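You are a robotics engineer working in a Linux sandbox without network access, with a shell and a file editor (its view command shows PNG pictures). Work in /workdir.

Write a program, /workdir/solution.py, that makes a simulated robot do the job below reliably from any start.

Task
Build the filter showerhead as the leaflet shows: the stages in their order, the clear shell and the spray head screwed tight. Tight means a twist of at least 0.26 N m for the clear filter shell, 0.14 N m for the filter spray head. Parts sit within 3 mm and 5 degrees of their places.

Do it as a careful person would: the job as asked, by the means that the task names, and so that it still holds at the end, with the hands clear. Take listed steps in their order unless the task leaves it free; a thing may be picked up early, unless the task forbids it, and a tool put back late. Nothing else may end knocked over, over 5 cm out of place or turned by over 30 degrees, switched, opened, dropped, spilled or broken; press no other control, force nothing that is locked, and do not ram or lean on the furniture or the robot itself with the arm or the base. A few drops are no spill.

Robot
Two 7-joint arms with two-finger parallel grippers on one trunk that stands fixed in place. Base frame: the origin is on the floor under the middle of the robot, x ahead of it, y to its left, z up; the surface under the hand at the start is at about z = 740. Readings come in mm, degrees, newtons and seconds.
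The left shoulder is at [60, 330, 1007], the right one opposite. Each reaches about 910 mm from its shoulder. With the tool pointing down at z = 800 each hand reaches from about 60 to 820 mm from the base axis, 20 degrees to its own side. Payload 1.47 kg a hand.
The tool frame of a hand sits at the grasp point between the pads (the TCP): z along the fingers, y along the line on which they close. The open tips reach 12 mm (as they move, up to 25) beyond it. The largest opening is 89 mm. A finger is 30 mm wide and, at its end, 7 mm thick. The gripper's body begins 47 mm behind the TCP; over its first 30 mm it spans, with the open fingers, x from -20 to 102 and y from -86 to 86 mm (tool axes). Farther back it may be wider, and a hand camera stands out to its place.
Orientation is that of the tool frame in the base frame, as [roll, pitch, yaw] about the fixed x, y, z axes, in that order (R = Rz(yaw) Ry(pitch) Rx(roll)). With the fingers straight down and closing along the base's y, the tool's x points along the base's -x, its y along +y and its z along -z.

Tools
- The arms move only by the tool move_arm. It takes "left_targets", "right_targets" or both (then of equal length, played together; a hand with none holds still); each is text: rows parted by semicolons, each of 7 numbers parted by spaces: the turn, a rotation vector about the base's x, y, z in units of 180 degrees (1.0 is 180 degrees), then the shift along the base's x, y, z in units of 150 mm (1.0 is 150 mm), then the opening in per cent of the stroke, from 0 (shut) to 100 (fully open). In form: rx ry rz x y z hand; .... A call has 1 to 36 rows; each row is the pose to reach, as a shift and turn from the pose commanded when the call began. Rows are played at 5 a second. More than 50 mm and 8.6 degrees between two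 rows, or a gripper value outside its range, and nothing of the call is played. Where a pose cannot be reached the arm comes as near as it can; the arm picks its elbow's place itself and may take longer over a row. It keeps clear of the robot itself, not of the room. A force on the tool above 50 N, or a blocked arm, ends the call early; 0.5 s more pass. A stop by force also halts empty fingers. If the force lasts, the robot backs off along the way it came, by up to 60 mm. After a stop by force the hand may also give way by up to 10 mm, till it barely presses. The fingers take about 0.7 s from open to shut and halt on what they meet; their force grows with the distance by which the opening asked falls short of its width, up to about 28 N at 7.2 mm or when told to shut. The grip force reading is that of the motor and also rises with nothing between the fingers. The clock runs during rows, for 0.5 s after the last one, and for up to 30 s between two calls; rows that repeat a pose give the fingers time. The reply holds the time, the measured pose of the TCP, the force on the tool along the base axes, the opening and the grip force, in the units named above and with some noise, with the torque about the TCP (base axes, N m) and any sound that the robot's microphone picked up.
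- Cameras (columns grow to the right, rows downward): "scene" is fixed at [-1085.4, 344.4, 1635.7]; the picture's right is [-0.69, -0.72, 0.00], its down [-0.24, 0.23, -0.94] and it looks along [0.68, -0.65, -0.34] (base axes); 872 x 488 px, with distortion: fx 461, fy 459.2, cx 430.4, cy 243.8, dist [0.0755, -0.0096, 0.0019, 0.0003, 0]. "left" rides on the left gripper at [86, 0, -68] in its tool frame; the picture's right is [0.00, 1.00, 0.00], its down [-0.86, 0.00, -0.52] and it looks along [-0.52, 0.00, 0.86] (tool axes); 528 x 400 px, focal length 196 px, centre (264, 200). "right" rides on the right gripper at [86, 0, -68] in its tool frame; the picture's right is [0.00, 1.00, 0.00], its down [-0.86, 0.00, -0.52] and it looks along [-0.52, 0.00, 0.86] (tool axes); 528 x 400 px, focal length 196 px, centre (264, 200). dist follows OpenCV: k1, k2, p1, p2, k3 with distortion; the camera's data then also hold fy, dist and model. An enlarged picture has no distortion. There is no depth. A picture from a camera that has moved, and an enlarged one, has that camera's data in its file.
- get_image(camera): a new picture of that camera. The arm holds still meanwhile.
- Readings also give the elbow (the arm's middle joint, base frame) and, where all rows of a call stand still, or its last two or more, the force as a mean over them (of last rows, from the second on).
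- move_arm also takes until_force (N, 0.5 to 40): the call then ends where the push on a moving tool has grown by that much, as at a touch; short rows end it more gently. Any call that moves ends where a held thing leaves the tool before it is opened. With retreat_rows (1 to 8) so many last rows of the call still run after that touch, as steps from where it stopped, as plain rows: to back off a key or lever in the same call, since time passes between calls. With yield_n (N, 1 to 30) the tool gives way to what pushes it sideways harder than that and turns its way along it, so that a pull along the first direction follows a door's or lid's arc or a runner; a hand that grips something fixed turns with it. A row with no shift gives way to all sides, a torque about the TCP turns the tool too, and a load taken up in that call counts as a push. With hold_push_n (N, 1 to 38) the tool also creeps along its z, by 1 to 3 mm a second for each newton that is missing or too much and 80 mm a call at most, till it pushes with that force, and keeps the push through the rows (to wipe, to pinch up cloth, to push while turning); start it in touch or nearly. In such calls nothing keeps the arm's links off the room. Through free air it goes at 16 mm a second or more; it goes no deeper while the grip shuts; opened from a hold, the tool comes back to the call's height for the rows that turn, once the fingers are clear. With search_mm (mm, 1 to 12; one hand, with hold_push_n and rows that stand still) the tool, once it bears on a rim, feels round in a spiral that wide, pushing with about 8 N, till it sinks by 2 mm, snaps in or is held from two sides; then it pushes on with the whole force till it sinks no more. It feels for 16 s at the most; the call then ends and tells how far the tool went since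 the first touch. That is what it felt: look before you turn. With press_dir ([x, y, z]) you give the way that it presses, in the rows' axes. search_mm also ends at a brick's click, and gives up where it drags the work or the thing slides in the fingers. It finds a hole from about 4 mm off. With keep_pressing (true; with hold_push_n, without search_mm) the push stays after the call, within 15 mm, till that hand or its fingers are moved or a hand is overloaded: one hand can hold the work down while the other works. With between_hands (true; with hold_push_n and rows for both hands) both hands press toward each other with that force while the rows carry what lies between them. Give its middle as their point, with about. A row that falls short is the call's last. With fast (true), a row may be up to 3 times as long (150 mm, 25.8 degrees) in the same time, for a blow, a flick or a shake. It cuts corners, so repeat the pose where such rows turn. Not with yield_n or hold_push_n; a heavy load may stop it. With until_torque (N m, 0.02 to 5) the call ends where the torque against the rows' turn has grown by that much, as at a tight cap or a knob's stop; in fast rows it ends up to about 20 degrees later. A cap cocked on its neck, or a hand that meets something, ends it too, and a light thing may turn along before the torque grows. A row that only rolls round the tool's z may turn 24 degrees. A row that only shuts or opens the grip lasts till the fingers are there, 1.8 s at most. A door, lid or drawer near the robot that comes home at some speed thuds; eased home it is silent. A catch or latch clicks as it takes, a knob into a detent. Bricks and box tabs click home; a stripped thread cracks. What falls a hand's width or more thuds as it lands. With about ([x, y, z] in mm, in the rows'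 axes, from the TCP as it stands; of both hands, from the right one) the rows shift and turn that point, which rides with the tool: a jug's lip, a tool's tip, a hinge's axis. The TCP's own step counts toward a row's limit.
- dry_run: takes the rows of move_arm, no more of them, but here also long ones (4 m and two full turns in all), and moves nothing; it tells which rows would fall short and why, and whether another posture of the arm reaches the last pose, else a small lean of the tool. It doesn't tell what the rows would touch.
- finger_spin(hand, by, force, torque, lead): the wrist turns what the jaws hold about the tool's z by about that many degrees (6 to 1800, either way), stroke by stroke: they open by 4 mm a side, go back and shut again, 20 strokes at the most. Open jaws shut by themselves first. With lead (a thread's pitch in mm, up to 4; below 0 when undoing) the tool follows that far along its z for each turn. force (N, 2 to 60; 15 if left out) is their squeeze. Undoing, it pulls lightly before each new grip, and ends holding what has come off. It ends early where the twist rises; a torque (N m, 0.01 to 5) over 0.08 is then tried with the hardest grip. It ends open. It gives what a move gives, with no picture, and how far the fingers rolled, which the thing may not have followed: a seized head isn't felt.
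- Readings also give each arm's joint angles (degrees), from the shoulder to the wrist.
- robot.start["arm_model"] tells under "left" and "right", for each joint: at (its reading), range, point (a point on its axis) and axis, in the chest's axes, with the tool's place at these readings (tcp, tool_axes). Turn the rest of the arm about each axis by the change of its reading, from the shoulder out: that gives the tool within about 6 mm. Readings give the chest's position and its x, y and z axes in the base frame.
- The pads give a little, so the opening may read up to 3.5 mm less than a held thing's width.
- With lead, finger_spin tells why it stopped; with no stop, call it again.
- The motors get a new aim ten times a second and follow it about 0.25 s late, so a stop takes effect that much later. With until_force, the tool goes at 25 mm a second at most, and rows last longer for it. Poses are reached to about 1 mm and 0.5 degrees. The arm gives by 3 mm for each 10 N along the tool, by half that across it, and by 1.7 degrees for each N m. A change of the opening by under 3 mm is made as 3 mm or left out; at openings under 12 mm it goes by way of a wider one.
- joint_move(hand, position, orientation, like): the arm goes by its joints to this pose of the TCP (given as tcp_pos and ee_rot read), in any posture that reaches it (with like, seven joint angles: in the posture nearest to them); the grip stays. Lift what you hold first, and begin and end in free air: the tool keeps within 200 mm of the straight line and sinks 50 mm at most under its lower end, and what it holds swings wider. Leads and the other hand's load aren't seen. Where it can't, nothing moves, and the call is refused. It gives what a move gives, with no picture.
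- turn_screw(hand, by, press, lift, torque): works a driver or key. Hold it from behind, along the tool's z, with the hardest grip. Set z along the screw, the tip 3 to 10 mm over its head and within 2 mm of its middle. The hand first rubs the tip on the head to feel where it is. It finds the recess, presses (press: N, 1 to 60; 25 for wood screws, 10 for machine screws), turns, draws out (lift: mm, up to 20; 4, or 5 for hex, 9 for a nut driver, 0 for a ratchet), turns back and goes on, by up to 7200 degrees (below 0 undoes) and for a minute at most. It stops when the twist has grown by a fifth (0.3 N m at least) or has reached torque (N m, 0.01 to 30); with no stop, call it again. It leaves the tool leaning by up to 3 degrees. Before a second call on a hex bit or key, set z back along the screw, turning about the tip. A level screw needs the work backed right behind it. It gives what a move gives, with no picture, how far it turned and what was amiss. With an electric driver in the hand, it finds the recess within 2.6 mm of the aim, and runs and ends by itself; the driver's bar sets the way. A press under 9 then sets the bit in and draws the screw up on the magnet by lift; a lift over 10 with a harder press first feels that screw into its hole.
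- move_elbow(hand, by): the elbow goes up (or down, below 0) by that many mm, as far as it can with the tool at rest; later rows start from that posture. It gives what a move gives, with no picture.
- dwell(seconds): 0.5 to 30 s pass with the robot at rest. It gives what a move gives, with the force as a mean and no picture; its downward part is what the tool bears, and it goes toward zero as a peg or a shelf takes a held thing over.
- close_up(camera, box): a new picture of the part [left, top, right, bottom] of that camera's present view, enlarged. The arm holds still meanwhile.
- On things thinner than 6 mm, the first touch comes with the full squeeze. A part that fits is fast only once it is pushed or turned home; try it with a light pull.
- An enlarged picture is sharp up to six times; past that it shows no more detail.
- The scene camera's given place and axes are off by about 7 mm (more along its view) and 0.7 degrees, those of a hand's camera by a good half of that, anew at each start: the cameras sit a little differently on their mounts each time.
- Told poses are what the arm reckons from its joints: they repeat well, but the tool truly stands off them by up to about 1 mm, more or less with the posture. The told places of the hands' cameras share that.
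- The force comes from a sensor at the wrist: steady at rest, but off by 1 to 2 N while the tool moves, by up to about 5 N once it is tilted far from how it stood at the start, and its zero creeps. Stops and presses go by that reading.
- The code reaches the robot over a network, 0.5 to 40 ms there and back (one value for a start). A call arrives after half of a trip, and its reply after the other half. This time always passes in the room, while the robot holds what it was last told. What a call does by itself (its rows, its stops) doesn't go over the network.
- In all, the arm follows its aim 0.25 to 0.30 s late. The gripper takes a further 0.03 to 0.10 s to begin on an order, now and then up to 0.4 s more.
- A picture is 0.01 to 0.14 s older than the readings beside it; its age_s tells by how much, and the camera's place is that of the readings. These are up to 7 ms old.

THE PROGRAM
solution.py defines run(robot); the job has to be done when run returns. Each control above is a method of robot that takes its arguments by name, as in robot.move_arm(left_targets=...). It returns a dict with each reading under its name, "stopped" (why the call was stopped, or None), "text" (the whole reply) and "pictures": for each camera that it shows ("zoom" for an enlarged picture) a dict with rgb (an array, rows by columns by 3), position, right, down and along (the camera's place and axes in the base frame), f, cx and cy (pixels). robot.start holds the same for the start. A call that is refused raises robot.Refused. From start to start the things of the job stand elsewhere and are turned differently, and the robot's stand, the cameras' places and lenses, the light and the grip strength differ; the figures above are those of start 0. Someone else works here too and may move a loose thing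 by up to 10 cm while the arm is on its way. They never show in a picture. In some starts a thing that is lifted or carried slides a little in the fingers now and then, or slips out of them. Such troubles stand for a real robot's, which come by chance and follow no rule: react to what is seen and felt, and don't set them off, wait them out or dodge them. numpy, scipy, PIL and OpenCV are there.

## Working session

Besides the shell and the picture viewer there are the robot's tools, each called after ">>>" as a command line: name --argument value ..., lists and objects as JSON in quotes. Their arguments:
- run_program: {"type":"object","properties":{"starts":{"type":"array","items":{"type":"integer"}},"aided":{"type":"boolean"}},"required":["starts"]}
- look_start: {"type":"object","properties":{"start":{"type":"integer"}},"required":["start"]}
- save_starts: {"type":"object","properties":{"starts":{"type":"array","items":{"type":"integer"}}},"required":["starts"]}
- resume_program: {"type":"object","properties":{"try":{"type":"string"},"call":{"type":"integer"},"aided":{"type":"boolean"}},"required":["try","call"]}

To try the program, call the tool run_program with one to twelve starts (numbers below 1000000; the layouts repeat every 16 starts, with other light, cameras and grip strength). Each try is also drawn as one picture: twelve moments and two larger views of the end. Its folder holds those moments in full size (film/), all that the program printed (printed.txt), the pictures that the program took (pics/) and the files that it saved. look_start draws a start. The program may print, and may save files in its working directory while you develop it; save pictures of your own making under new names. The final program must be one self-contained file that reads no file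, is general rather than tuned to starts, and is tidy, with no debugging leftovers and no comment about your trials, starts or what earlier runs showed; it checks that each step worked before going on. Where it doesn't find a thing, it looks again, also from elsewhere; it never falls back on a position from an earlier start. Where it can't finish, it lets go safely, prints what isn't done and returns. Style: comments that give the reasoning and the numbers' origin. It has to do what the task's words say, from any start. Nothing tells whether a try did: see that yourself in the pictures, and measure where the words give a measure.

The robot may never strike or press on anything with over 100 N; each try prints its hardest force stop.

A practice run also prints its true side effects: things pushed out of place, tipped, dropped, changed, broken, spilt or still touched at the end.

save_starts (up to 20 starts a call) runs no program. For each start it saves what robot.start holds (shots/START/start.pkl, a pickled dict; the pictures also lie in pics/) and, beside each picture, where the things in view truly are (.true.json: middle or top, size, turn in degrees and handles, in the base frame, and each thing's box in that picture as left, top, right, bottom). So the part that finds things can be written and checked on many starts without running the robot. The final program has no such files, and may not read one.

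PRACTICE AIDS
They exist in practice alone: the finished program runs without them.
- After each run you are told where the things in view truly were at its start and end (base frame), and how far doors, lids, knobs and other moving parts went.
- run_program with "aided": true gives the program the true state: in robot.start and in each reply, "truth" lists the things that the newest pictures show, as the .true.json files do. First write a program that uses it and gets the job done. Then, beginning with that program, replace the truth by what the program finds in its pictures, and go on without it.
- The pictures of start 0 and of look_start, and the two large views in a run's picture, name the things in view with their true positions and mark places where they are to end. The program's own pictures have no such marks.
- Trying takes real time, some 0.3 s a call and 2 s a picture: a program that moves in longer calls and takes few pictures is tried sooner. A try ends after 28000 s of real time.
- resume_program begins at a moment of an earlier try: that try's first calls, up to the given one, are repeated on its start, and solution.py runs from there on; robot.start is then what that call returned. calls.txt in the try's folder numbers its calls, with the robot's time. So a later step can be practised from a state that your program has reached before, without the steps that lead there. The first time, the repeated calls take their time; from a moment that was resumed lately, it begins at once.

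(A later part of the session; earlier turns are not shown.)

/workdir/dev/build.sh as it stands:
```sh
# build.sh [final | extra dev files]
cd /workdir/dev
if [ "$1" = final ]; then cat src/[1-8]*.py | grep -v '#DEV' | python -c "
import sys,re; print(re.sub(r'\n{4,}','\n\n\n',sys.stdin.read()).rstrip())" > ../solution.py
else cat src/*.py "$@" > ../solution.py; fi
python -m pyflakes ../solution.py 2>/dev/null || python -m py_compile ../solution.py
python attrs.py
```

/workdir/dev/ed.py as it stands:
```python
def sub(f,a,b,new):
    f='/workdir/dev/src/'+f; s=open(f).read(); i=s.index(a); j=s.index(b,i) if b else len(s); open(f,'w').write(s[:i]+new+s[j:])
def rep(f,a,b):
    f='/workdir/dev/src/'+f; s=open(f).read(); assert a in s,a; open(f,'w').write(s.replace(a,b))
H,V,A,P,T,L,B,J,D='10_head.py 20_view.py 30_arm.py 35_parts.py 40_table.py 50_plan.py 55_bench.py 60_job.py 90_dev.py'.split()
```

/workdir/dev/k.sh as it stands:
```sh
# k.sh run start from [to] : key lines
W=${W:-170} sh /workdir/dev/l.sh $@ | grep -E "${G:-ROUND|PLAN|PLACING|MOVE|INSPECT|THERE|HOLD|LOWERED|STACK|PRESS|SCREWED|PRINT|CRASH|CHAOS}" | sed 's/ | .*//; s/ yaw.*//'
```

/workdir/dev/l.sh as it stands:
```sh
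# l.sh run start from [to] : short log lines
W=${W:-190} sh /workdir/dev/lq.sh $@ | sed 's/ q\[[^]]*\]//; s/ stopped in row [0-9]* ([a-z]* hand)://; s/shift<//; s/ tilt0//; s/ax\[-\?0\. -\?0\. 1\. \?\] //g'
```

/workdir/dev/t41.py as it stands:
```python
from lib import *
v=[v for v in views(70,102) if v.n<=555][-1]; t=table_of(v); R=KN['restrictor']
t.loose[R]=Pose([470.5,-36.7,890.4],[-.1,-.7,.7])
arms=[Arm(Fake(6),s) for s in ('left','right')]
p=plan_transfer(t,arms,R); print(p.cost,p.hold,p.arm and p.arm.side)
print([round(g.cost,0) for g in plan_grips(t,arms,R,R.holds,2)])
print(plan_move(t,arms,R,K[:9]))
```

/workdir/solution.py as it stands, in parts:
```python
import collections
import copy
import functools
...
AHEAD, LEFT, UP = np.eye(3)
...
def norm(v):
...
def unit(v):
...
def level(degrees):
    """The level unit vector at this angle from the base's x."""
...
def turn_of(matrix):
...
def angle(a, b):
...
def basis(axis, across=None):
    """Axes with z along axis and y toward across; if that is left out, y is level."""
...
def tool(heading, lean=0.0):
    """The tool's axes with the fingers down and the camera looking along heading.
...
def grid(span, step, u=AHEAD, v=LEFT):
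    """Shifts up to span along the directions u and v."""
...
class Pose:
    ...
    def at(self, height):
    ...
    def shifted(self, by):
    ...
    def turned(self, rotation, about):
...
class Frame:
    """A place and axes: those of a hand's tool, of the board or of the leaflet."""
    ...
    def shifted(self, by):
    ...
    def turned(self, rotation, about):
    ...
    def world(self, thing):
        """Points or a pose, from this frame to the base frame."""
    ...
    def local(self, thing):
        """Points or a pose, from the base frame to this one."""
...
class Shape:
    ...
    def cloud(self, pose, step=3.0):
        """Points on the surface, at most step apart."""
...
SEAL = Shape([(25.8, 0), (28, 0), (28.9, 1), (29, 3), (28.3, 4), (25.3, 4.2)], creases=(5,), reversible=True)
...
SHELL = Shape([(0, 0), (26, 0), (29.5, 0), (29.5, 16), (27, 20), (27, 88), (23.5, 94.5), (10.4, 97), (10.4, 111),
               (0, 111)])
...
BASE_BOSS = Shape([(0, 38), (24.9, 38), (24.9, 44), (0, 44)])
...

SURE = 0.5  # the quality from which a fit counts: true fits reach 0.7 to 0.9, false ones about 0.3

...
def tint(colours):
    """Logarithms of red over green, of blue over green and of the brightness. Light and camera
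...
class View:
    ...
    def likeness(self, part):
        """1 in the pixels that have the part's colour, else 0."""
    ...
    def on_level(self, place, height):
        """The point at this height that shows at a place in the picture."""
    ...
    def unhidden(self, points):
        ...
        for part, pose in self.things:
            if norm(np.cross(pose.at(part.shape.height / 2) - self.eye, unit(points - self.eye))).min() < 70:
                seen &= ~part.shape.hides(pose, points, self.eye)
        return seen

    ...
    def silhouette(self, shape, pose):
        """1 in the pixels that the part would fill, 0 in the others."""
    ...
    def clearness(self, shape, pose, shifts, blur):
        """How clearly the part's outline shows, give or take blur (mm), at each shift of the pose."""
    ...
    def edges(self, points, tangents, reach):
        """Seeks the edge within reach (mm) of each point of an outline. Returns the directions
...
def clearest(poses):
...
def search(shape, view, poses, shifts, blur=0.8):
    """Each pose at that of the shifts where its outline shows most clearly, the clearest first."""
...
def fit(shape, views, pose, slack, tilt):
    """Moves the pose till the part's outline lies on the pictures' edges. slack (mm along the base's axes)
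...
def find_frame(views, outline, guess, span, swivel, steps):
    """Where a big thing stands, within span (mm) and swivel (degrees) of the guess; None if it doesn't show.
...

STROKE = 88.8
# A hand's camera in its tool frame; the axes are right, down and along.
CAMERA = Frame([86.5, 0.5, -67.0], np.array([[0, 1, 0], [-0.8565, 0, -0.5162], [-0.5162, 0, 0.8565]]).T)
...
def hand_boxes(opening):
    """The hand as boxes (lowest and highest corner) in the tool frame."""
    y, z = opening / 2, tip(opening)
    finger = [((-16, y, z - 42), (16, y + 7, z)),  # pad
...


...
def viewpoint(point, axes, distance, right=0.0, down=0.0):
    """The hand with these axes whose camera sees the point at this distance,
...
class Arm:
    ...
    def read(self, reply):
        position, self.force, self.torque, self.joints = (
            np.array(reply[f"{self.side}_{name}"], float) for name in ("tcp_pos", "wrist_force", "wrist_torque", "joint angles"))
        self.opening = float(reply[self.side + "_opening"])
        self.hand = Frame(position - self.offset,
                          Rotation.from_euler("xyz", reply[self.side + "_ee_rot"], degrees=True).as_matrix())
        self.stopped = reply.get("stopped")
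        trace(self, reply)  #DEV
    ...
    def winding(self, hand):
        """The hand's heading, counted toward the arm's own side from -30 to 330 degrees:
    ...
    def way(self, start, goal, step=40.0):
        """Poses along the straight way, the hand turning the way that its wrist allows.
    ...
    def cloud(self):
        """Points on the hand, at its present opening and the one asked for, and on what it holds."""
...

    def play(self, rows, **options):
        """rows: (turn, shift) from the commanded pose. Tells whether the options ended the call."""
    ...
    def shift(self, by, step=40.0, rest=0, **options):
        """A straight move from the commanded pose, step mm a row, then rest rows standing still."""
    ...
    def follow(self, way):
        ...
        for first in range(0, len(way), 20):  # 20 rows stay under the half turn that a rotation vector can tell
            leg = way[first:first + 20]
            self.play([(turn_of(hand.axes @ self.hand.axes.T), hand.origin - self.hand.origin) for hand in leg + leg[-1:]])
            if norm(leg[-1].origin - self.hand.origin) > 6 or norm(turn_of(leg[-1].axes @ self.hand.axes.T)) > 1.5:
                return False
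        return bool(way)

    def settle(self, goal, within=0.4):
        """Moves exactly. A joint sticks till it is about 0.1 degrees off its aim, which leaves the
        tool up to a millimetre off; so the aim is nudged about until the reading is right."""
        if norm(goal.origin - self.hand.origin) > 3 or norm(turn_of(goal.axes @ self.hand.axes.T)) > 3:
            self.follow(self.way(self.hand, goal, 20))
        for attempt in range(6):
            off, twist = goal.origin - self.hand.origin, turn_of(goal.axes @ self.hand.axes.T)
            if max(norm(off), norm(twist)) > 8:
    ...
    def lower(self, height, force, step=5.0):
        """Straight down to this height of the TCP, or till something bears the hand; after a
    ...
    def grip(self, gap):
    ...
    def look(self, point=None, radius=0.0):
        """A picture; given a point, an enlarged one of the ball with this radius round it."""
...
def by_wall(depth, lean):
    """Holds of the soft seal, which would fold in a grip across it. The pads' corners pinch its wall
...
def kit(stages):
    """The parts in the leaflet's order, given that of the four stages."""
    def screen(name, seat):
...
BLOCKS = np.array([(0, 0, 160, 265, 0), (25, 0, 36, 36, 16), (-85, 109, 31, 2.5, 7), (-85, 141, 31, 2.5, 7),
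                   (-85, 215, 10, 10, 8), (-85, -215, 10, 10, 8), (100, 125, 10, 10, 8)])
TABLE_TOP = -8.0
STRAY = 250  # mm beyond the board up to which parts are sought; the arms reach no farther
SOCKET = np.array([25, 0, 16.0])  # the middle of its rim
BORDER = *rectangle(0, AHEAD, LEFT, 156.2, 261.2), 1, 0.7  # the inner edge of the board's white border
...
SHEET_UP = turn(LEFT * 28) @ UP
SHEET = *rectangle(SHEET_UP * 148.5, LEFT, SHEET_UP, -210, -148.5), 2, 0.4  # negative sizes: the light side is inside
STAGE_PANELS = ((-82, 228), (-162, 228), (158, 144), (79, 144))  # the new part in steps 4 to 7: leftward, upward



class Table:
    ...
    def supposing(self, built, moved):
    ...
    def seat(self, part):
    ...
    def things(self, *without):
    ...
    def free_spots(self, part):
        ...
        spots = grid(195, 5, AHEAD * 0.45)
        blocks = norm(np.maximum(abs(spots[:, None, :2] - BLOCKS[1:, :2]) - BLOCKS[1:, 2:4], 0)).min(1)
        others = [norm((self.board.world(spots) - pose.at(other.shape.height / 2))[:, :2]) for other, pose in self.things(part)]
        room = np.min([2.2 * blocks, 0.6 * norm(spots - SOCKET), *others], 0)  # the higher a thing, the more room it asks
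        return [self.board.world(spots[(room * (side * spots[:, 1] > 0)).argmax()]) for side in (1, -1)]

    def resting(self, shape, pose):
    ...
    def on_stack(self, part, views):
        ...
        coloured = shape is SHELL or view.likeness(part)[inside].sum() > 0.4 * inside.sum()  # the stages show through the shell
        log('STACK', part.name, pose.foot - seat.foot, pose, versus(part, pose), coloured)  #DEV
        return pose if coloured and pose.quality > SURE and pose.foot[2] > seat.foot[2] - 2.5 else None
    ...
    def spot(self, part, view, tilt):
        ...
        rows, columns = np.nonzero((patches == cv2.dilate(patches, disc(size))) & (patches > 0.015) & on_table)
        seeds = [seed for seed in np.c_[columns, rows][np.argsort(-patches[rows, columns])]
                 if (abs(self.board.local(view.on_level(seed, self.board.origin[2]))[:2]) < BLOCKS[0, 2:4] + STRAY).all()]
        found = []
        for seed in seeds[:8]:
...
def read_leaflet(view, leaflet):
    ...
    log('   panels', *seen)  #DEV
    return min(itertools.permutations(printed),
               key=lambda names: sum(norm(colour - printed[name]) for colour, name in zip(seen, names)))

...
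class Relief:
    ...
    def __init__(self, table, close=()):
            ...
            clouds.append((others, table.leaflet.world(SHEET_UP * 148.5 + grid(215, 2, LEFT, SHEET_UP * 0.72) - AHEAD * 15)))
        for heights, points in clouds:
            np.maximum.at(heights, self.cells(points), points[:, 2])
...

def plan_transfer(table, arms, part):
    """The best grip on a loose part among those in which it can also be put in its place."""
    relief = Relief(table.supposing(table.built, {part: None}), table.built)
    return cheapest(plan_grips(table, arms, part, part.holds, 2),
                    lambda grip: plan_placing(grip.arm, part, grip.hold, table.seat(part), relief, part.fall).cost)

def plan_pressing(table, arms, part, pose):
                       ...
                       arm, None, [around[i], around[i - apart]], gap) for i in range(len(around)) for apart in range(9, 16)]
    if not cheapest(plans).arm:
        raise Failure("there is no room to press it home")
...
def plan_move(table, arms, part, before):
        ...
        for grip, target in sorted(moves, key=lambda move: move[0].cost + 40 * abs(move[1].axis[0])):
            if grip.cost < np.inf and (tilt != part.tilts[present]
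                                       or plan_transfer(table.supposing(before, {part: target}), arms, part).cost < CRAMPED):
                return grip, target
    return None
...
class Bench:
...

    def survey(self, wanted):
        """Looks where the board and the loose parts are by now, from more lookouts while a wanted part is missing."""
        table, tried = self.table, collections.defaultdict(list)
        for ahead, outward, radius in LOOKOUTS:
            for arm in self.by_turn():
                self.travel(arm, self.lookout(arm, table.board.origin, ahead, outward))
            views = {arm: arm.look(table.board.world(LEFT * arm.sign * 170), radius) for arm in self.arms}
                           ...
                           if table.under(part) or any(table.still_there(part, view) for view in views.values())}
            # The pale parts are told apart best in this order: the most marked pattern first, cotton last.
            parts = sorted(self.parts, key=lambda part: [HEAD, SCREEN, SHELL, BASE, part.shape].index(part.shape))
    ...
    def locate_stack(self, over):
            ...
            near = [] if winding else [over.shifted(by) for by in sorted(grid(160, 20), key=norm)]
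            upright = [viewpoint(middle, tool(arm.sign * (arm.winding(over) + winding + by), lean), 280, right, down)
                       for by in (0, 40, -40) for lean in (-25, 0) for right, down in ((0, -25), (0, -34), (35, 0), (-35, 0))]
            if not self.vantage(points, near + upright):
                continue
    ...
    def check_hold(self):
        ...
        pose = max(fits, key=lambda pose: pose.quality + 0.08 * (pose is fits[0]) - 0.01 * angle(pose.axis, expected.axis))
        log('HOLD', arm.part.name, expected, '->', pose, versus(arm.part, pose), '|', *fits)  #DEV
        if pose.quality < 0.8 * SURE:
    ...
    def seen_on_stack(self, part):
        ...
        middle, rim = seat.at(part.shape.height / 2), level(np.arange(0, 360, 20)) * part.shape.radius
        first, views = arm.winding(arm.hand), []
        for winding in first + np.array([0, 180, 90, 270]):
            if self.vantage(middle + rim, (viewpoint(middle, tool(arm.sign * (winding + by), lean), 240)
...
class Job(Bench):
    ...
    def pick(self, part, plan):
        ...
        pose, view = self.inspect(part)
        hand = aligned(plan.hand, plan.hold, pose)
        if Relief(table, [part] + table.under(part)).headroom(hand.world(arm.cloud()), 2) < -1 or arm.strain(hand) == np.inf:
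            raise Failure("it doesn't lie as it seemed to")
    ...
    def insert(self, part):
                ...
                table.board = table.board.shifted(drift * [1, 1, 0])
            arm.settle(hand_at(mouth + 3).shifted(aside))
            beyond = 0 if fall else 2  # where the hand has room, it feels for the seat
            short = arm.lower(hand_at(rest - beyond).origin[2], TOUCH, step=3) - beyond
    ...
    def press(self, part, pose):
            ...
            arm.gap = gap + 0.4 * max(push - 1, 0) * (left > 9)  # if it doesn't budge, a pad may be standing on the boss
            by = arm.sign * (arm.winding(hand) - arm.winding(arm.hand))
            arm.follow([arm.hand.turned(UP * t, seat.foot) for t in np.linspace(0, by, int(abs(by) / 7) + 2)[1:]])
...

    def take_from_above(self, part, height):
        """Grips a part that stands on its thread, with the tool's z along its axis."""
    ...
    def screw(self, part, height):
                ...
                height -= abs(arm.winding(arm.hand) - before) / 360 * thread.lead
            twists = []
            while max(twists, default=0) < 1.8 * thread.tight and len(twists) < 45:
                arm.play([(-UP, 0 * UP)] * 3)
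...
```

```bash
cd /workdir/dev; for f in src/[1-8]*.py; do grep -v '#DEV' $f | awk -v f=${f:4:2} 'length>120{print f":"length":"$0}'; done
```

```text
20:129:        merits = merits + np.array([view.clearness(shape, pose, cells @ across.T * blur, blur)[index.ravel()] for pose in poses])
20:121:            near = [pose.turned(by, pose.at(middle)) for by in grid(step * share, step * share, *basis(pose.axis).T[:2])]
30:129:            np.array(reply[f"{self.side}_{name}"], float) for name in ("tcp_pos", "wrist_force", "wrist_torque", "joint angles"))
30:123:            self.play([(turn_of(hand.axes @ self.hand.axes.T), hand.origin - self.hand.origin) for hand in leg + leg[-1:]])
35:127:        """Its usual holds, and holds from every direction: by the pads' middle, or near a corner where the ground is close."""
35:123:    seal_holds = by_wall(5.5, -48) + by_wall(5.5, -35) + by_wall(2.2, -48)  # the last are for a seal that is off its rails
35:121:        Part("base", BASE, 12, [hold(lean, 0 * UP, 90) for lean in LEANS], seat=0, speckle=(0, 0.08), coloured=BASE_BOSS,
40:128:        others = [norm((self.board.world(spots) - pose.at(other.shape.height / 2))[:, :2]) for other, pose in self.things(part)]
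40:122:        room = np.min([2.2 * blocks, 0.6 * norm(spots - SOCKET), *others], 0)  # the higher a thing, the more room it asks
40:124:        pose = clearest(fit(shape, [view], pose, (0.3, 0.3, 3), 1.5) for pose in search(shape, view, poses, grid(1, 1))[:3])
40:128:        coloured = shape is SHELL or view.likeness(part)[inside].sum() > 0.4 * inside.sum()  # the stages show through the shell
40:123:        """The shape by which the part shows in a picture of the table, and up to 1 in the pixels that may belong to it."""
40:125:        """Rough poses, with the axis at this tilt, in which the part would account for a patch in a picture of the table."""
40:122:                 if (abs(self.board.local(view.on_level(seed, self.board.origin[2]))[:2]) < BLOCKS[0, 2:4] + STRAY).all()]
40:123:    printed = {"cotton": (0, 0, -0.3), "copper": (0.4, -0.57, -0.8), "carbon": (0, 0, -1.3), "mineral": (-0.5, 0.35, -0.7)}
50:121:        clouds = [(near if part in close else others, part.shape.cloud(pose, 1.5) + UP) for part, pose in table.things()]
50:125:            clouds.append((others, table.leaflet.world(SHEET_UP * 148.5 + grid(215, 2, LEFT, SHEET_UP * 0.72) - AHEAD * 15)))
50:126:    grips = [(plan_grip(arm, part, hold, table.loose[part], relief), rank) for rank, hold in enumerate(holds) for arm in arms]
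50:132:        costs = [strained([Plan(relief.crowding(hand.world(points)) + awkwardness(arm, hand) + change, arm, hand=hand)], HOVER).cost
50:125:                       arm, None, [around[i], around[i - apart]], gap) for i in range(len(around)) for apart in range(9, 16)]
50:137:            moves.append((cheapest(grips, lambda grip: plan_placing(grip.arm, part, grip.hold, target, relief, part.drop).cost), target))
50:125:                                       or plan_transfer(table.supposing(before, {part: target}), arms, part).cost < CRAMPED):
55:127:                points = [rough.at(part.shape.height / 2) for rough in sorted(patches[part], key=lambda rough: -rough.quality)]
55:123:        patches = [(rough, arm) for arm, view in views.items() for tilt in tilts for rough in table.spot(part, view, tilt)]
55:126:                       for by in (0, 40, -40) for lean in (-25, 0) for right, down in ((0, -25), (0, -34), (35, 0), (-35, 0))]
55:125:        fits = [fit(shape, [view], expected, (1, 1, 1), 1.5)] + [fit(shape, [view], pose, (3, 3, 3), 3) for pose in slid[:4]]
55:123:        pose = max(fits, key=lambda pose: pose.quality + 0.08 * (pose is fits[0]) - 0.01 * angle(pose.axis, expected.axis))
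55:125:                views.append(arm.look(middle + UP * highest / 3, part.shape.radius + 14 + (highest + part.shape.height) / 3))
60:125:        if Relief(table, [part] + table.under(part)).headroom(hand.world(arm.cloud()), 2) < -1 or arm.strain(hand) == np.inf:
60:125:            aside = level(137.5 * attempt) * 0.45 * np.sqrt(max(attempt - 1, 0))  # further tries spread evenly round the aim
60:128:        over = UP * (6 + max(12, left, *(-relief.headroom(sides[0].turned(UP * t, seat.foot).world(points), 8) for t in SPINS)))
60:121:            arm.gap = gap + 0.4 * max(push - 1, 0) * (left > 9)  # if it doesn't budge, a pad may be standing on the boss
60:121:            if left < 8.5:  # past the boss's edge (10 mm), the pads close in on it so that they can't slide off the seal
60:121:            steps[side] += 1.5 * (left > max(other - 1.5, SEATED))  # it takes more force; the arm gives by 3 mm for 10 N
```

```bash
cd /workdir/dev; cat > /tmp/e.py <<'E'
from ed import *
rep(H,'import collections\n','''"""Builds the filter showerhead: the base into the board's socket, then seal, screen, the four stages
in the leaflet's order and the second screen onto it, the shell screwed on, the restrictor into the
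shell's neck and the spray head screwed on.

Seeing: each hand camera is first calibrated on the socket. A part is spotted by its colour from high
over the table, and placed to about half a millimetre by fitting its outline to a close picture.
Planning: grips and paths are chosen against a height map of the table and a model of the arm.
Doing: the next step always follows from what was last seen and felt, so a part that has slipped
or been moved is simply found and taken again.

Lengths are in mm, angles in degrees, forces in N and twists in N m.
"""
import collections
''')
# ---- view
rep(V,'''        merits = merits + np.array([view.clearness(shape, pose, cells @ across.T * blur, blur)[index.ravel()] for pose in poses])
''','''        seen = np.array([view.clearness(shape, pose, cells @ across.T * blur, blur) for pose in poses])
        merits = merits + seen[:, index.ravel()]
''')
rep(V,'''            near = [pose.turned(by, pose.at(middle)) for by in grid(step * share, step * share, *basis(pose.axis).T[:2])]
''','''            tilts = grid(step * share, step * share, *basis(pose.axis).T[:2])
            near = [pose.turned(by, pose.at(middle)) for by in tilts]
''')
rep(V,"SURE = 0.5  # the quality from which a fit counts: true fits reach 0.7 to 0.9, false ones about 0.3","SURE = 0.5  # a fit counts if this share of its outline lies on edges; in clutter a third does so by chance")
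rep(V,'''            if norm(np.cross(pose.at(part.shape.height / 2) - self.eye, unit(points - self.eye))).min() < 70:
''','''            passing = norm(np.cross(pose.at(part.shape.height / 2) - self.eye, unit(points - self.eye)))
            if (passing < 70).any():  # no part reaches farther from its middle
''')
# ---- arm
rep(A,'''        position, self.force, self.torque, self.joints = (
            np.array(reply[f"{self.side}_{name}"], float) for name in ("tcp_pos", "wrist_force", "wrist_torque", "joint angles"))
        self.opening = float(reply[self.side + "_opening"])
        self.hand = Frame(position - self.offset,
                          Rotation.from_euler("xyz", reply[self.side + "_ee_rot"], degrees=True).as_matrix())
''','''        position, orientation, self.force, self.torque, self.joints = (
            np.array(reply[f"{self.side}_{name}"], float)
            for name in ("tcp_pos", "ee_rot", "wrist_force", "wrist_torque", "joint angles"))
        self.hand = Frame(position - self.offset, Rotation.from_euler("xyz", orientation, degrees=True).as_matrix())
        self.opening = float(reply[self.side + "_opening"])
''')
rep(A,'''            leg = way[first:first + 20]
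            self.play([(turn_of(hand.axes @ self.hand.axes.T), hand.origin - self.hand.origin) for hand in leg + leg[-1:]])
            if norm(leg[-1].origin - self.hand.origin) > 6 or norm(turn_of(leg[-1].axes @ self.hand.axes.T)) > 1.5:
                return False
''','''            leg = way[first:first + 20]
            self.play([self.row_to(hand) for hand in leg + leg[-1:]])
            twist, off = self.row_to(leg[-1])
            if norm(off) > 6 or norm(twist) > 1.5:  # several times the arm's stated 1 mm and 0.5 degrees
                return False
''')
rep(A,'''        if norm(goal.origin - self.hand.origin) > 3 or norm(turn_of(goal.axes @ self.hand.axes.T)) > 3:''','''        if norm(self.row_to(goal)).max() > 3:''')
rep(A,'''            off, twist = goal.origin - self.hand.origin, turn_of(goal.axes @ self.hand.axes.T)''','''            twist, off = self.row_to(goal)''')
rep(A,'''    def play(self''','''    def row_to(self, goal):
        """The turn and the shift that take the hand to the goal."""
        return turn_of(goal.axes @ self.hand.axes.T), goal.origin - self.hand.origin

    def play(self''')
rep(A,'STROKE = 88.8\n','STROKE = 88.8  # what the opening reads when the fingers are wide open\n')
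rep(A,'''in the tool frame."""
    y, z''','''in the tool frame: from the robot's
    description, and farther back as measured in pictures."""
    y, z''')
# ---- parts
rep(P,'''        """Its usual holds, and holds from every direction: by the pads' middle, or near a corner where the ground is close."""''',
'''        """Its usual holds, and holds from every direction: by the pads' middle,
        or near one of their corners for when the ground is close."""''')
rep(P,'''    seal_holds = by_wall(5.5, -48) + by_wall(5.5, -35) + by_wall(2.2, -48)  # the last are for a seal that is off its rails
    shell_holds =''','''    # The leaning hand lets the tube pass between palm and camera. The shallow holds are for a seal off its rails.
    seal_holds = by_wall(5.5, -48) + by_wall(5.5, -35) + by_wall(2.2, -48)
    # From above for turning the shell; from the side for taking it as it lies and standing it up.
    shell_holds =''')
rep(P,'''seat=0, speckle=(0, 0.08), coloured=BASE_BOSS,
             tilts''','''seat=0, speckle=(0, 0.08),
             coloured=BASE_BOSS, tilts''')
rep(P,'''    """The parts in the leaflet's order, given that of the four stages."""''','''    """The parts in the leaflet's order, given that of the four stages. Their seats follow from their heights."""''')
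# ---- table
sub(T,'        blocks = norm(np.maximum','        return [self.board.world(spots[','''        blocks = norm(np.maximum(abs(spots[:, None, :2] - BLOCKS[1:, :2]) - BLOCKS[1:, 2:4], 0)).min(1)
        others = [norm((self.board.world(spots) - pose.at(other.shape.height / 2))[:, :2])
                  for other, pose in self.things(part)]
        room = np.min([2.2 * blocks, 0.6 * norm(spots - SOCKET), *others], 0)  # higher things ask more room
''')
sub(T,'        pose = clearest(fit(shape, [view], pose, (0.3',"        log('STACK', part.name, pose.foot - seat.foot, pose, versus(part, pose), coloured",'''        starts = search(shape, view, poses, grid(1, 1))[:3]
        pose = clearest(fit(shape, [view], start, (0.3, 0.3, 3), 1.5) for start in starts)
        inside = view.silhouette(part.coloured, pose) > 0
        coloured = shape is SHELL or view.likeness(part)[inside].sum() > 0.4 * inside.sum()  # the shell is clear
''')
rep(T,'''        """The shape by which the part shows in a picture of the table, and up to 1 in the pixels that may belong to it."""''','''        """The shape by which the part shows in a picture of the table, and how much like it each pixel is."""''')
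rep(T,'''        """Rough poses, with the axis at this tilt, in which the part would account for a patch in a picture of the table."""''','''        """Rough poses with this tilt in which the part would account for a patch in a picture of the table."""''')
sub(T,'        seeds = [seed for seed','        found = []','''        seeds, reach = np.c_[columns, rows][np.argsort(-patches[rows, columns])], BLOCKS[0, 2:4] + STRAY
        seeds = [seed for seed in seeds
                 if (abs(self.board.local(view.on_level(seed, self.board.origin[2]))[:2]) < reach).all()]
''')
rep(T,'''    printed = {"cotton": (0, 0, -0.3), "copper": (0.4, -0.57, -0.8), "carbon": (0, 0, -1.3), "mineral": (-0.5, 0.35, -0.7)}
''','')
rep(T,'''leftward, upward
''','''leftward, upward
# The stages' printed tint(), less the paper's.
PRINTED = {"cotton": (0, 0, -0.3), "copper": (0.4, -0.57, -0.8), "carbon": (0, 0, -1.3), "mineral": (-0.5, 0.35, -0.7)}
''')
rep(T,'permutations(printed)','permutations(PRINTED)'); rep(T,'printed[name]','PRINTED[name]')
rep(T,'TABLE_TOP = -8.0\n','TABLE_TOP = -8.0  # the board is 8 mm thick\n')
# ---- plan
sub(L,'        clouds = [(near if','        for heights, points in clouds','''        clouds = [(near if part in close else others, part.shape.cloud(pose, 1.5) + UP)
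                  for part, pose in table.things()]
        if table.leaflet:
            sheet = SHEET_UP * 148.5 + grid(215, 2, LEFT, SHEET_UP * 0.72)
            clouds.append((others, table.leaflet.world(sheet - AHEAD * 15)))  # its place is known less well
''')
sub(L,'    grips = [(plan_grip(','def plan_transfer','''    grips = [plan_grip(arm, part, hold, table.loose[part], relief) for hold in holds for arm in arms]
    return [grip._replace(cost=grip.cost + step * holds.index(grip.hold)) for grip in grips]


def plan_carrying(grips, part, target, relief, fall):
    """The best of the grips, counting what it costs to let go of the part at the target."""
    return cheapest(grips, lambda grip: plan_placing(grip.arm, part, grip.hold, target, relief, fall).cost)


''')
rep(L,'''    return cheapest(plan_grips(table, arms, part, part.holds, 2),
                    lambda grip: plan_placing(grip.arm, part, grip.hold, table.seat(part), relief, part.fall).cost)''','''    return plan_carrying(plan_grips(table, arms, part, part.holds, 2), part, table.seat(part), relief, part.fall)''')
sub(L,'        costs = [strained([Plan(relief','    if not cheapest(plans).arm','''        costs = [strained([Plan(relief.crowding(hand.world(points)), arm, hand=hand)], HOVER).cost
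                 + awkwardness(arm, hand) + change for hand in around]
        # Best are the highest side first, then the opposite one, 12 spins on.
        for i, apart in itertools.product(range(len(around)), range(9, 16)):
            cost = costs[i] + costs[i - apart] + 20 * abs(apart - 12) + 150 * pose.axis @ around[i].axes[:, 0]
            plans.append(Plan(cost, arm, None, [around[i], around[i - apart]], gap))
''')
rep(L,"moves.append((cheapest(grips, lambda grip: plan_placing(grip.arm, part, grip.hold, target, relief, part.drop).cost), target))","moves.append((plan_carrying(grips, part, target, relief, part.drop), target))")
rep(L,'''            if grip.cost < np.inf and (tilt != part.tilts[present]
                                       or plan_transfer(table.supposing(before, {part: target}), arms, part).cost < CRAMPED):
''','''            later = table.supposing(before, {part: target})
            if grip.cost < np.inf and (tilt != part.tilts[present] or plan_transfer(later, arms, part).cost < CRAMPED):
''')
# ---- bench
rep(B,'''                points = [rough.at(part.shape.height / 2) for rough in sorted(patches[part], key=lambda rough: -rough.quality)]
''','''                patches[part].sort(key=lambda rough: -rough.quality)
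                points = [rough.at(part.shape.height / 2) for rough in patches[part]]
''')
rep(B,'''        patches = [(rough, arm) for arm, view in views.items() for tilt in tilts for rough in table.spot(part, view, tilt)]''','''        patches = [(rough, arm) for arm in views for tilt in tilts for rough in table.spot(part, views[arm], tilt)]''')
sub(B,'            for arm in self.by_turn():\n                self.travel(arm, self.lookout(arm, table','            # The pale parts','''            views = self.overlook(*lookout)
''')
rep(B,'''        for ahead, outward, radius in LOOKOUTS:
            views = self.overlook''','''        for lookout in LOOKOUTS:
            views = self.overlook''')
rep(B,'''    def survey(self, wanted):
        """Looks where the board and the loose parts are by now, from more lookouts while a wanted part is missing."""''','''    def overlook(self, ahead, outward, radius):
        """Each arm's picture of its half of the table. Notes where the board is by now,
        and forgets the parts that no longer lie where they did."""
        table = self.table
        for arm in self.by_turn():
            self.travel(arm, self.lookout(arm, table.board.origin, ahead, outward))
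        views = {arm: arm.look(table.board.world(LEFT * arm.sign * 170), radius) for arm in self.arms}
        board = (find_frame(views.values(), BORDER, table.board, 12, 2, (3, 1))
                 or find_frame(views.values(), BORDER, table.board, 120, 20, (10, 3, 1)) or table.board)
        error = board.world(SOCKET) - table.board.world(SOCKET)  # up to 4 mm from this high; more is a true shift
        table.board = board.shifted(-error * (norm(error) < 4))
        for arm, view in views.items():
            arm.brown = view.brown = table.brown(view)
        table.loose = {part: pose for part, pose in table.loose.items()
                       if table.under(part) or any(table.still_there(part, view) for view in views.values())}
        return views

    def survey(self, wanted):
        """Looks where the loose parts are by now, from more lookouts while a wanted part is missing."""''')
rep(B,'''            upright = [viewpoint(middle, tool(arm.sign * (arm.winding(over) + winding + by), lean), 280, right, down)
                       for by in (0, 40, -40) for lean in (-25, 0) for right, down in ((0, -25), (0, -34), (35, 0), (-35, 0))]
''','''            places = (0, -25), (0, -34), (35, 0), (-35, 0)  # in the picture, past what the hand holds
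            upright = [viewpoint(middle, tool(arm.sign * (arm.winding(over) + winding + by), lean), 280, *place)
                       for by in (0, 40, -40) for lean in (-25, 0) for place in places]
''')
sub(B,'        fits = [fit(shape, [view], expected',"        log('HOLD'",'''        unmoved = fit(shape, [view], expected, (1, 1, 1), 1.5)
        fits = [unmoved] + [fit(shape, [view], pose, (3, 3, 3), 3) for pose in slid[:4]]
        # One view hardly tells a tilt from a shift along the line of sight, so the smaller change is preferred.
        pose = max(fits, key=lambda p: p.quality + 0.08 * (p is unmoved) - 0.01 * angle(p.axis, expected.axis))
''')
rep(B,'''                views.append(arm.look(middle + UP * highest / 3, part.shape.radius + 14 + (highest + part.shape.height) / 3))
''','''                views.append(arm.look(middle + UP * highest / 3, size))
''')
rep(B,'''        first, views = arm.winding(arm.hand), []
''','''        first, size, views = arm.winding(arm.hand), part.shape.radius + 14 + (highest + part.shape.height) / 3, []
''')
# ---- job
rep(J,'''        hand = aligned(plan.hand, plan.hold, pose)
        if Relief(table, [part] + table.under(part)).headroom(''','''        hand, relief = aligned(plan.hand, plan.hold, pose), Relief(table, [part] + table.under(part))
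        if relief.headroom(''')
rep(J,'''            aside = level(137.5 * attempt) * 0.45 * np.sqrt(max(attempt - 1, 0))  # further tries spread evenly round the aim
''','')
rep(J,'''            arm.settle(hand_at(mouth + 3).shifted(aside))
''','''            # From the third attempt on, the aims spread round the first like a sunflower's seeds, up to 1.4 mm.
            aside = level(137.5 * attempt) * 0.45 * np.sqrt(max(attempt - 1, 0))
            arm.settle(hand_at(mouth + 3).shifted(aside))
''')
sub(J,'        over = UP * (6 + max(12, left','            by = arm.sign * (arm.winding(hand) - arm','''        needed = max(-relief.headroom(sides[0].turned(UP * spin, seat.foot).world(points), 8) for spin in SPINS)
        over = UP * (6 + max(12, left, needed))  # this high, the hand can swing round the tube
        self.use(arm).gap = gap
        if part.shape is SEAL and left > 11.3:  # it may lie off centre, with one side on the boss's top (14 mm)
            self.centre_seal(sides[1], over)
        else:
            self.travel(arm, sides[0].shifted(over))
        for push, side in enumerate([0, 1] * 7):
            hand, other, step = sides[side], left, steps[side]
            arm.gap = gap + 0.4 * max(push - 1, 0) * (left > 9)  # if it doesn't budge, a pad may stand on the boss
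''')
rep(J,"# past the boss's edge (10 mm), the pads close in on it so that they can't slide off the seal","# past the boss's edge (10 mm) the pads close in, so that they can't slide off the seal")
rep(J,"# it takes more force; the arm gives by 3 mm for 10 N","# the arm gives by 3 mm for each 10 N more")
rep(J,'''    def take_from_above(''','''    def centre_seal(self, hand, over):
        """Pushes the seal's low side in with the pads' edges. hand: the one for pressing that side;
        4.4 mm behind it, the pads just meet a centred seal."""
        arm, back = self.arm, hand.axes[:, 0]
        self.travel(arm, hand.shifted(over + back * 14))
        arm.settle(hand.shifted(over + back * 14))
        arm.lower(hand.origin[2] + 5, TOUCH, step=3)
        arm.shift(back * (4.4 - 14), step=1.5, rest=1, until_force=TOUCH)
        arm.shift(back * 4)
        arm.shift(over - UP * 5, step=10)
        arm.settle(hand.shifted(over), 1)

    def take_from_above(''')
rep(J,'''            twists = []
''','''            # Then a degree at a time, reading the twist at rest. The aim lies well over what the task asks,
            # since the reading errs by some 0.03 N m.
            twists = []
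''')
E
PYTHONPATH=. python /tmp/e.py;  for f in src/[1-8]*.py; do grep -v '#DEV' $f | awk -v f=${f:4:2} 'length>120{print f":"length":"$0}'; done; sh build.sh final; wc ../solution.py; python t41.py | head -1; sh build.sh
```

```text
unknown attrs: ['Refused', 'start']
unused: [] []
  1925  13562 105787 ../solution.py
57.44029022888734 [ 0.  0. 35.] ax[ 0.  0. -1.] q0.00 right
unknown attrs: []
unused: [] []
Traceback (most recent call last):
  File "/workdir/dev/t41.py", line 7, in <module>
    print(plan_move(t,arms,R,K[:9]))
          ~~~~~~~~~^^^^^^^^^^^^^^^^
  File "/workdir/dev/_all.py", line 1297, in plan_move
    grips = plan_grips(table, arms, part, part.moving_holds(), 0.4)
  File "/workdir/dev/_all.py", line 1261, in plan_grips
    return [grip._replace(cost=grip.cost + step * holds.index(grip.hold)) for grip in grips]
                                                  ~~~~~~~~~~~^^^^^^^^^^^
ValueError: None is not in list
```

```bash
cd /workdir/dev; cat > /tmp/e.py <<'E'
from ed import *
rep(L,"step * holds.index(grip.hold)) for grip in grips]","step * (k // len(arms))) for k, grip in enumerate(grips)]")
E
PYTHONPATH=. python /tmp/e.py; python t41.py | cut -c1-150; python resume.py 66:106:84:lower_screen 66:102:541
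```

```text
57.44029022888734 [ 0.  0. 35.] ax[ 0.  0. -1.] q0.00 right
[np.float64(75.0), np.float64(47.0), np.float64(40.0), np.float64(42.0), np.float64(47.0), np.float64(39.0), np.float64(32.0), np.float64(34.0), np.fl
(Plan(cost=np.float64(51.59029022888735), arm=<_all.Arm object at 0x7fd59c410b90>, hold=[ 0.  0. 35.] ax[ 0.  0. -1.] q0.00, hand=<_all.Frame object a
unknown attrs: []
unused: [] []
[134.1, 935.3]
```

>>> resume_program --try "066_start102" --call 541 --aided true

```text
start 102: the program ran to its end; ended at 1130 s after 113 calls; force stops 0; side effects: none; picture: runs/071_start102/film.png
truly, at the start (base frame, mm): shower filter base middle [340.0, 6.0, 809.0], turned -81.0 degrees; filter housing seal middle [359.0, 85.0, 757.0], turned -90.0 degrees; steel filter screen middle [359.0, 175.0, 758.0], turned -90.0 degrees; cotton filter stage middle [578.0, -199.0, 755.0], turned -50.0 degrees; copper filter stage middle [507.0, 267.0, 747.0], turned 11.0 degrees; carbon filter stage middle [386.0, -134.0, 755.0], turned 153.0 degrees; mineral filter stage middle [477.0, 158.0, 755.0], turned 78.0 degrees; steel filter screen middle [359.0, -255.0, 758.0], turned -90.0 degrees; flow restrictor middle [438.0, -137.0, 757.0], turned -26.0 degrees; clear filter shell middle [566.0, -114.0, 776.0], turned -123.0 degrees; filter spray head middle [586.0, 222.0, 780.0], turned -98.0 degrees; brown work board middle [444.0, -40.0, 752.0], turned -90.0 degrees; shower filter leaflet middle [749.0, -10.0, 873.0], turned -93.0 degrees
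truly, at the end (base frame, mm): shower filter base middle [470.0, -40.0, 809.0], turned -33.0 degrees; filter housing seal middle [470.0, -40.0, 780.0], turned 149.0 degrees; steel filter screen middle [470.0, -40.0, 854.0], turned -95.0 degrees; cotton filter stage middle [470.0, -40.0, 803.0], turned -57.0 degrees; copper filter stage middle [469.0, -40.0, 817.0], turned 157.0 degrees; carbon filter stage middle [469.0, -40.0, 831.0], turned 89.0 degrees; mineral filter stage middle [470.0, -40.0, 845.0], turned 63.0 degrees; steel filter screen middle [470.0, -40.0, 794.0], turned -80.0 degrees; clear filter shell middle [470.0, -40.0, 837.0], turned 63.0 degrees; filter spray head middle [470.0, -40.0, 916.0], turned -100.0 degrees
#650 The spray head is tightened with 0.30 N m.
#652 The showerhead is built.
654 calls 21 pictures 370 s, cpu 11
```

>>> resume_program --try "066_start106" --call 84 --aided true

```text
start 106: the program ran to its end; ended at 442 s after 172 calls; force stops 0; side effects: none; picture: runs/072_start106/film.png
truly, at the start (base frame, mm): shower filter base middle [505.0, -43.0, 809.0], turned -83.0 degrees; filter housing seal middle [409.0, 185.0, 757.0], turned -90.0 degrees; steel filter screen middle [409.0, 275.0, 758.0], turned -90.0 degrees; cotton filter stage middle [485.0, -213.0, 753.0], turned 39.0 degrees; copper filter stage middle [624.0, 266.0, 755.0], turned -17.0 degrees; carbon filter stage middle [373.0, -79.0, 755.0], turned -25.0 degrees; mineral filter stage middle [499.0, 334.0, 753.0], turned 104.0 degrees; steel filter screen middle [409.0, -155.0, 758.0], turned -90.0 degrees; flow restrictor middle [396.0, -23.0, 757.0], turned 153.0 degrees; clear filter shell middle [627.0, 44.0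, 776.0], turned 65.0 degrees; filter spray head middle [642.0, 363.0, 772.0], turned -166.0 degrees; brown work board middle [494.0, 60.0, 752.0], turned -90.0 degrees
truly, at the end (base frame, mm): shower filter base middle [519.0, 60.0, 809.0], turned -88.0 degrees; filter housing seal middle [520.0, 60.0, 780.0], turned -90.0 degrees; steel filter screen middle [519.0, 60.0, 794.0], turned -90.0 degrees; cotton filter stage middle [485.0, -213.0, 753.0], turned 39.0 degrees; copper filter stage middle [624.0, 266.0, 755.0], turned -17.0 degrees; carbon filter stage middle [373.0, -79.0, 755.0], turned -25.0 degrees; mineral filter stage middle [499.0, 334.0, 753.0], turned 104.0 degrees; steel filter screen middle [409.0, -155.0, 758.0], turned -90.0 degrees; flow restrictor middle [396.0, -23.0, 757.0], turned 153.0 degrees; clear filter shell middle [625.0, 45.0, 776.0], turned 129.0 degrees; filter spray head middle [642.0, 363.0, 772.0], turned -166.0 degrees; brown work board middle [494.0, 60.0, 752.0], turned -90.0 degrees; shower filter leaflet middle [822.0, 73.0, 873.0], turned -91.0 degrees; purple work board middle [574.0, 50.0, 536.0], turned -90.0 degrees
256 calls 31 pictures 309 s, cpu 23
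```

```bash
cd /workdir; sh dev/k.sh 71 102 1 | head -30; echo;  sh dev/k.sh 72 106 126 | head -30
```

```text
#543 STACK restrictor [-0.73 -1. 2.14] [469.1 -40.9 887.2] ax[-0.01 -0. 1. ] q0.52 ERR[0.1 2.1 -0.8] true tilt 47
#549 ROUND restrictor [470.4 -36.3 890. ] ax[-0.07 -0.73 0.68] q0.78 ERR[0.7 0.2 -0.9] true tilt 47
#555 STACK shell [-0.21 0.16 -0.48] [469.6 -39.8 780.6] ax[-0. -0.02 1. ] q0.80 ERR[0.5 -0.7 -0.9] true tilt 0
#555 PRINT The shell is in its place.
#560 PLAN restrictor right 59 hold [0. 0. 35.] ax[0. 0. -1.] q0.00 winding 96 gap 31.4
#562 INSPECT restrictor [470.4 -36.3 890. ] ax[-0.07 -0.73 0.68] q0.78 -> [470.5 -36. 890.3] ax[-0.08 -0.73 0.68] q0.97 ERR[0.8 0.4 -0.6] true tilt 47
#566 THERE [-0.28 -0.02 0.07] [470.2 -36.1 890.4] ax[-0.08 -0.73 0.68] q0.97 ERR[0.5 0.4 -0.5] true tilt 47
#568 PLACING restrictor 11 winding 90 fall 0.0
#572 HOLD restrictor [469.3 -41.4 912.3] ax[0.01 0. 1. ] q0.97 -> [469.2 -43.3 909. ] ax[0.05 -0.16 0.99] q0.93 ERR[0.7 -2.7 -4.1] true tilt 3
#576 LOWERED restrictor short -2.3 ERR[0.9 -4. -4.2] true tilt 9
#580 STACK restrictor [0.06 1.01 -0.06] [469.8 -40.4 885. ] q0.96 ERR[-0.1 -0.4 -1. ] true tilt 0
#580 PRINT The restrictor is in its place.
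#585 PLAN spray head left 19 hold [0. 0. 64.] ax[0. 0. -1.] q0.00 winding 90 gap 75.6
#587 INSPECT spray head [586.9 221.7 747. ] q0.80 -> [587.1 221.4 747.1] q0.86 ERR[0.1 -0.6 -0.4] true tilt 0
#590 THERE [-0.14 -0.08 -0.14] [587. 221.3 746.9] q0.91 ERR[0. -0.8 -0.6] true tilt 0
#592 PLACING spray head 13 winding 90 fall 0.0
#596 HOLD spray head [470.5 -39.9 922.5] q0.91 -> [470.6 -39.8 922.7] ax[0.01 0. 1. ] q0.88 ERR[-0.2 -0.7 -0.8] true tilt 0
#598 LOWERED spray head short -0.1 ERR[0.1 -0.8 -1.5] true tilt 0
#648 SCREWED spray head left -0.11 zero 0.03 [-0.01 0.09 0.12 0.14 0.16 0.15 0.17 0.17 0.18 0.19 0.2 0.2 0.22 0.21 0.22 0.21 0.22 0.23 0.22 0.21 0.3 ] ERR[-0. -0.3 -0.4] 
#650 PRINT The spray head is tightened with 0.30 N m.
#652 STACK spray head [0.38 0.33 -0.32] [470.4 -40. 882.8] q0.82 ERR[0.5 -0. -0.7] true tilt 0
#652 PRINT The spray head is in its place.
#652 PRINT The showerhead is built.

#126 STACK base [-0.03 0.22 0.53] [518.6 60.4 748.2] q0.81 ERR[-0.4 0.2 0.2] true tilt 0
#126 PRINT The base is in its place.
#131 PLAN seal left 127 hold [-13.8 26.8 21.8] ax[0.74 0. -0.67] q0.00 winding 90 gap 22
#133 INSPECT seal [408.5 184.6 754.6] q0.80 -> [408.6 184.9 754.9] q0.83 ERR[-0.4 -0.1 0. ] true tilt 0
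#137 THERE [-0.04 0.16 -0.02] [408.6 185.1 754.9] q0.88 ERR[-0.4 0.1 0. ] true tilt 0
#139 PLACING seal 67 winding 90 fall 18.1
#143 HOLD seal [517.9 60.5 815.7] q0.88 -> [516.5 61.2 817.5] ax[0.02 -0.01 1. ] q0.88 ERR[-0.5 0.2 -0.4] true tilt 4
#147 LOWERED seal short -0.3 ERR[-1. 0.1 -0.5] true tilt 4
#152 STACK seal [0.29 0.4 10.28] [518.6 60.7 787.9] ax[-0.03 -0.03 1. ] q0.45 ERR[-0.5 0.6 0. ] true tilt 4
#155 STACK seal [0.26 -0.08 9.56] [518.6 60.2 787.2] ax[-0.03 -0. 1. ] q1.00 ERR[-0.5 0.2 -0.7] true tilt 4
#155 PRESS left [195, 15]
#226 STACK seal [0.09 -0.27 1.4 ] [518.7 59.9 779.1] ax[0.08 0.01 1. ] q0.45 ERR[-1.2 -0.1 1.2] true tilt 0
#229 STACK seal [0.43 -0.17 -0.02] [519. 60. 777.7] ax[0.02 -0. 1. ] q1.00 ERR[-1. 0. -0.2] true tilt 0
#229 PRINT The seal is in its place.
#234 PLAN lower screen left 35 hold [0. 0. 20.8] ax[0. 0. -1.] q0.00 winding 90 gap 62.7
#236 INSPECT lower screen [408.4 275.2 755.2] q0.80 -> [409.1 275.2 755.8] q0.87 ERR[0.1 0.2 -0.2] true tilt 0
#242 THERE [-0.07 0.95 0.2 ] [409. 276.2 756. ] q0.66 ERR[0. 1.1 -0. ] true tilt 0
#244 PLACING lower screen 21 winding 90 fall 11.0
#248 HOLD lower screen [518.4 60.9 889.9] ax[-0. -0.01 1. ] q0.66 -> [518. 60.1 889.6] ax[0. -0.01 1. ] q0.91 ERR[0. 0.1 -0.4] true tilt 0
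#252 LOWERED lower screen short 0.3 ERR[0.1 0.4 -0. ] true tilt 0
#256 STACK lower screen [-0.44 -1.02 1.14] [518.4 59.6 792.8] q0.86 ERR[-0.6 -0.4 0.8] true tilt 0
#256 PRINT The lower screen is in its place.
```

```bash
cd /workdir/dev; sh build.sh; rm -rf src_066; cp -r src src_073; rm -rf ../runs/06[7-9]*/pics ../runs/07[0-2]*/pics; df -h /workdir | tail -1
```

```text
unknown attrs: []
unused: [] []
/dev/vda        252G  1.9G   80G   3% /
```

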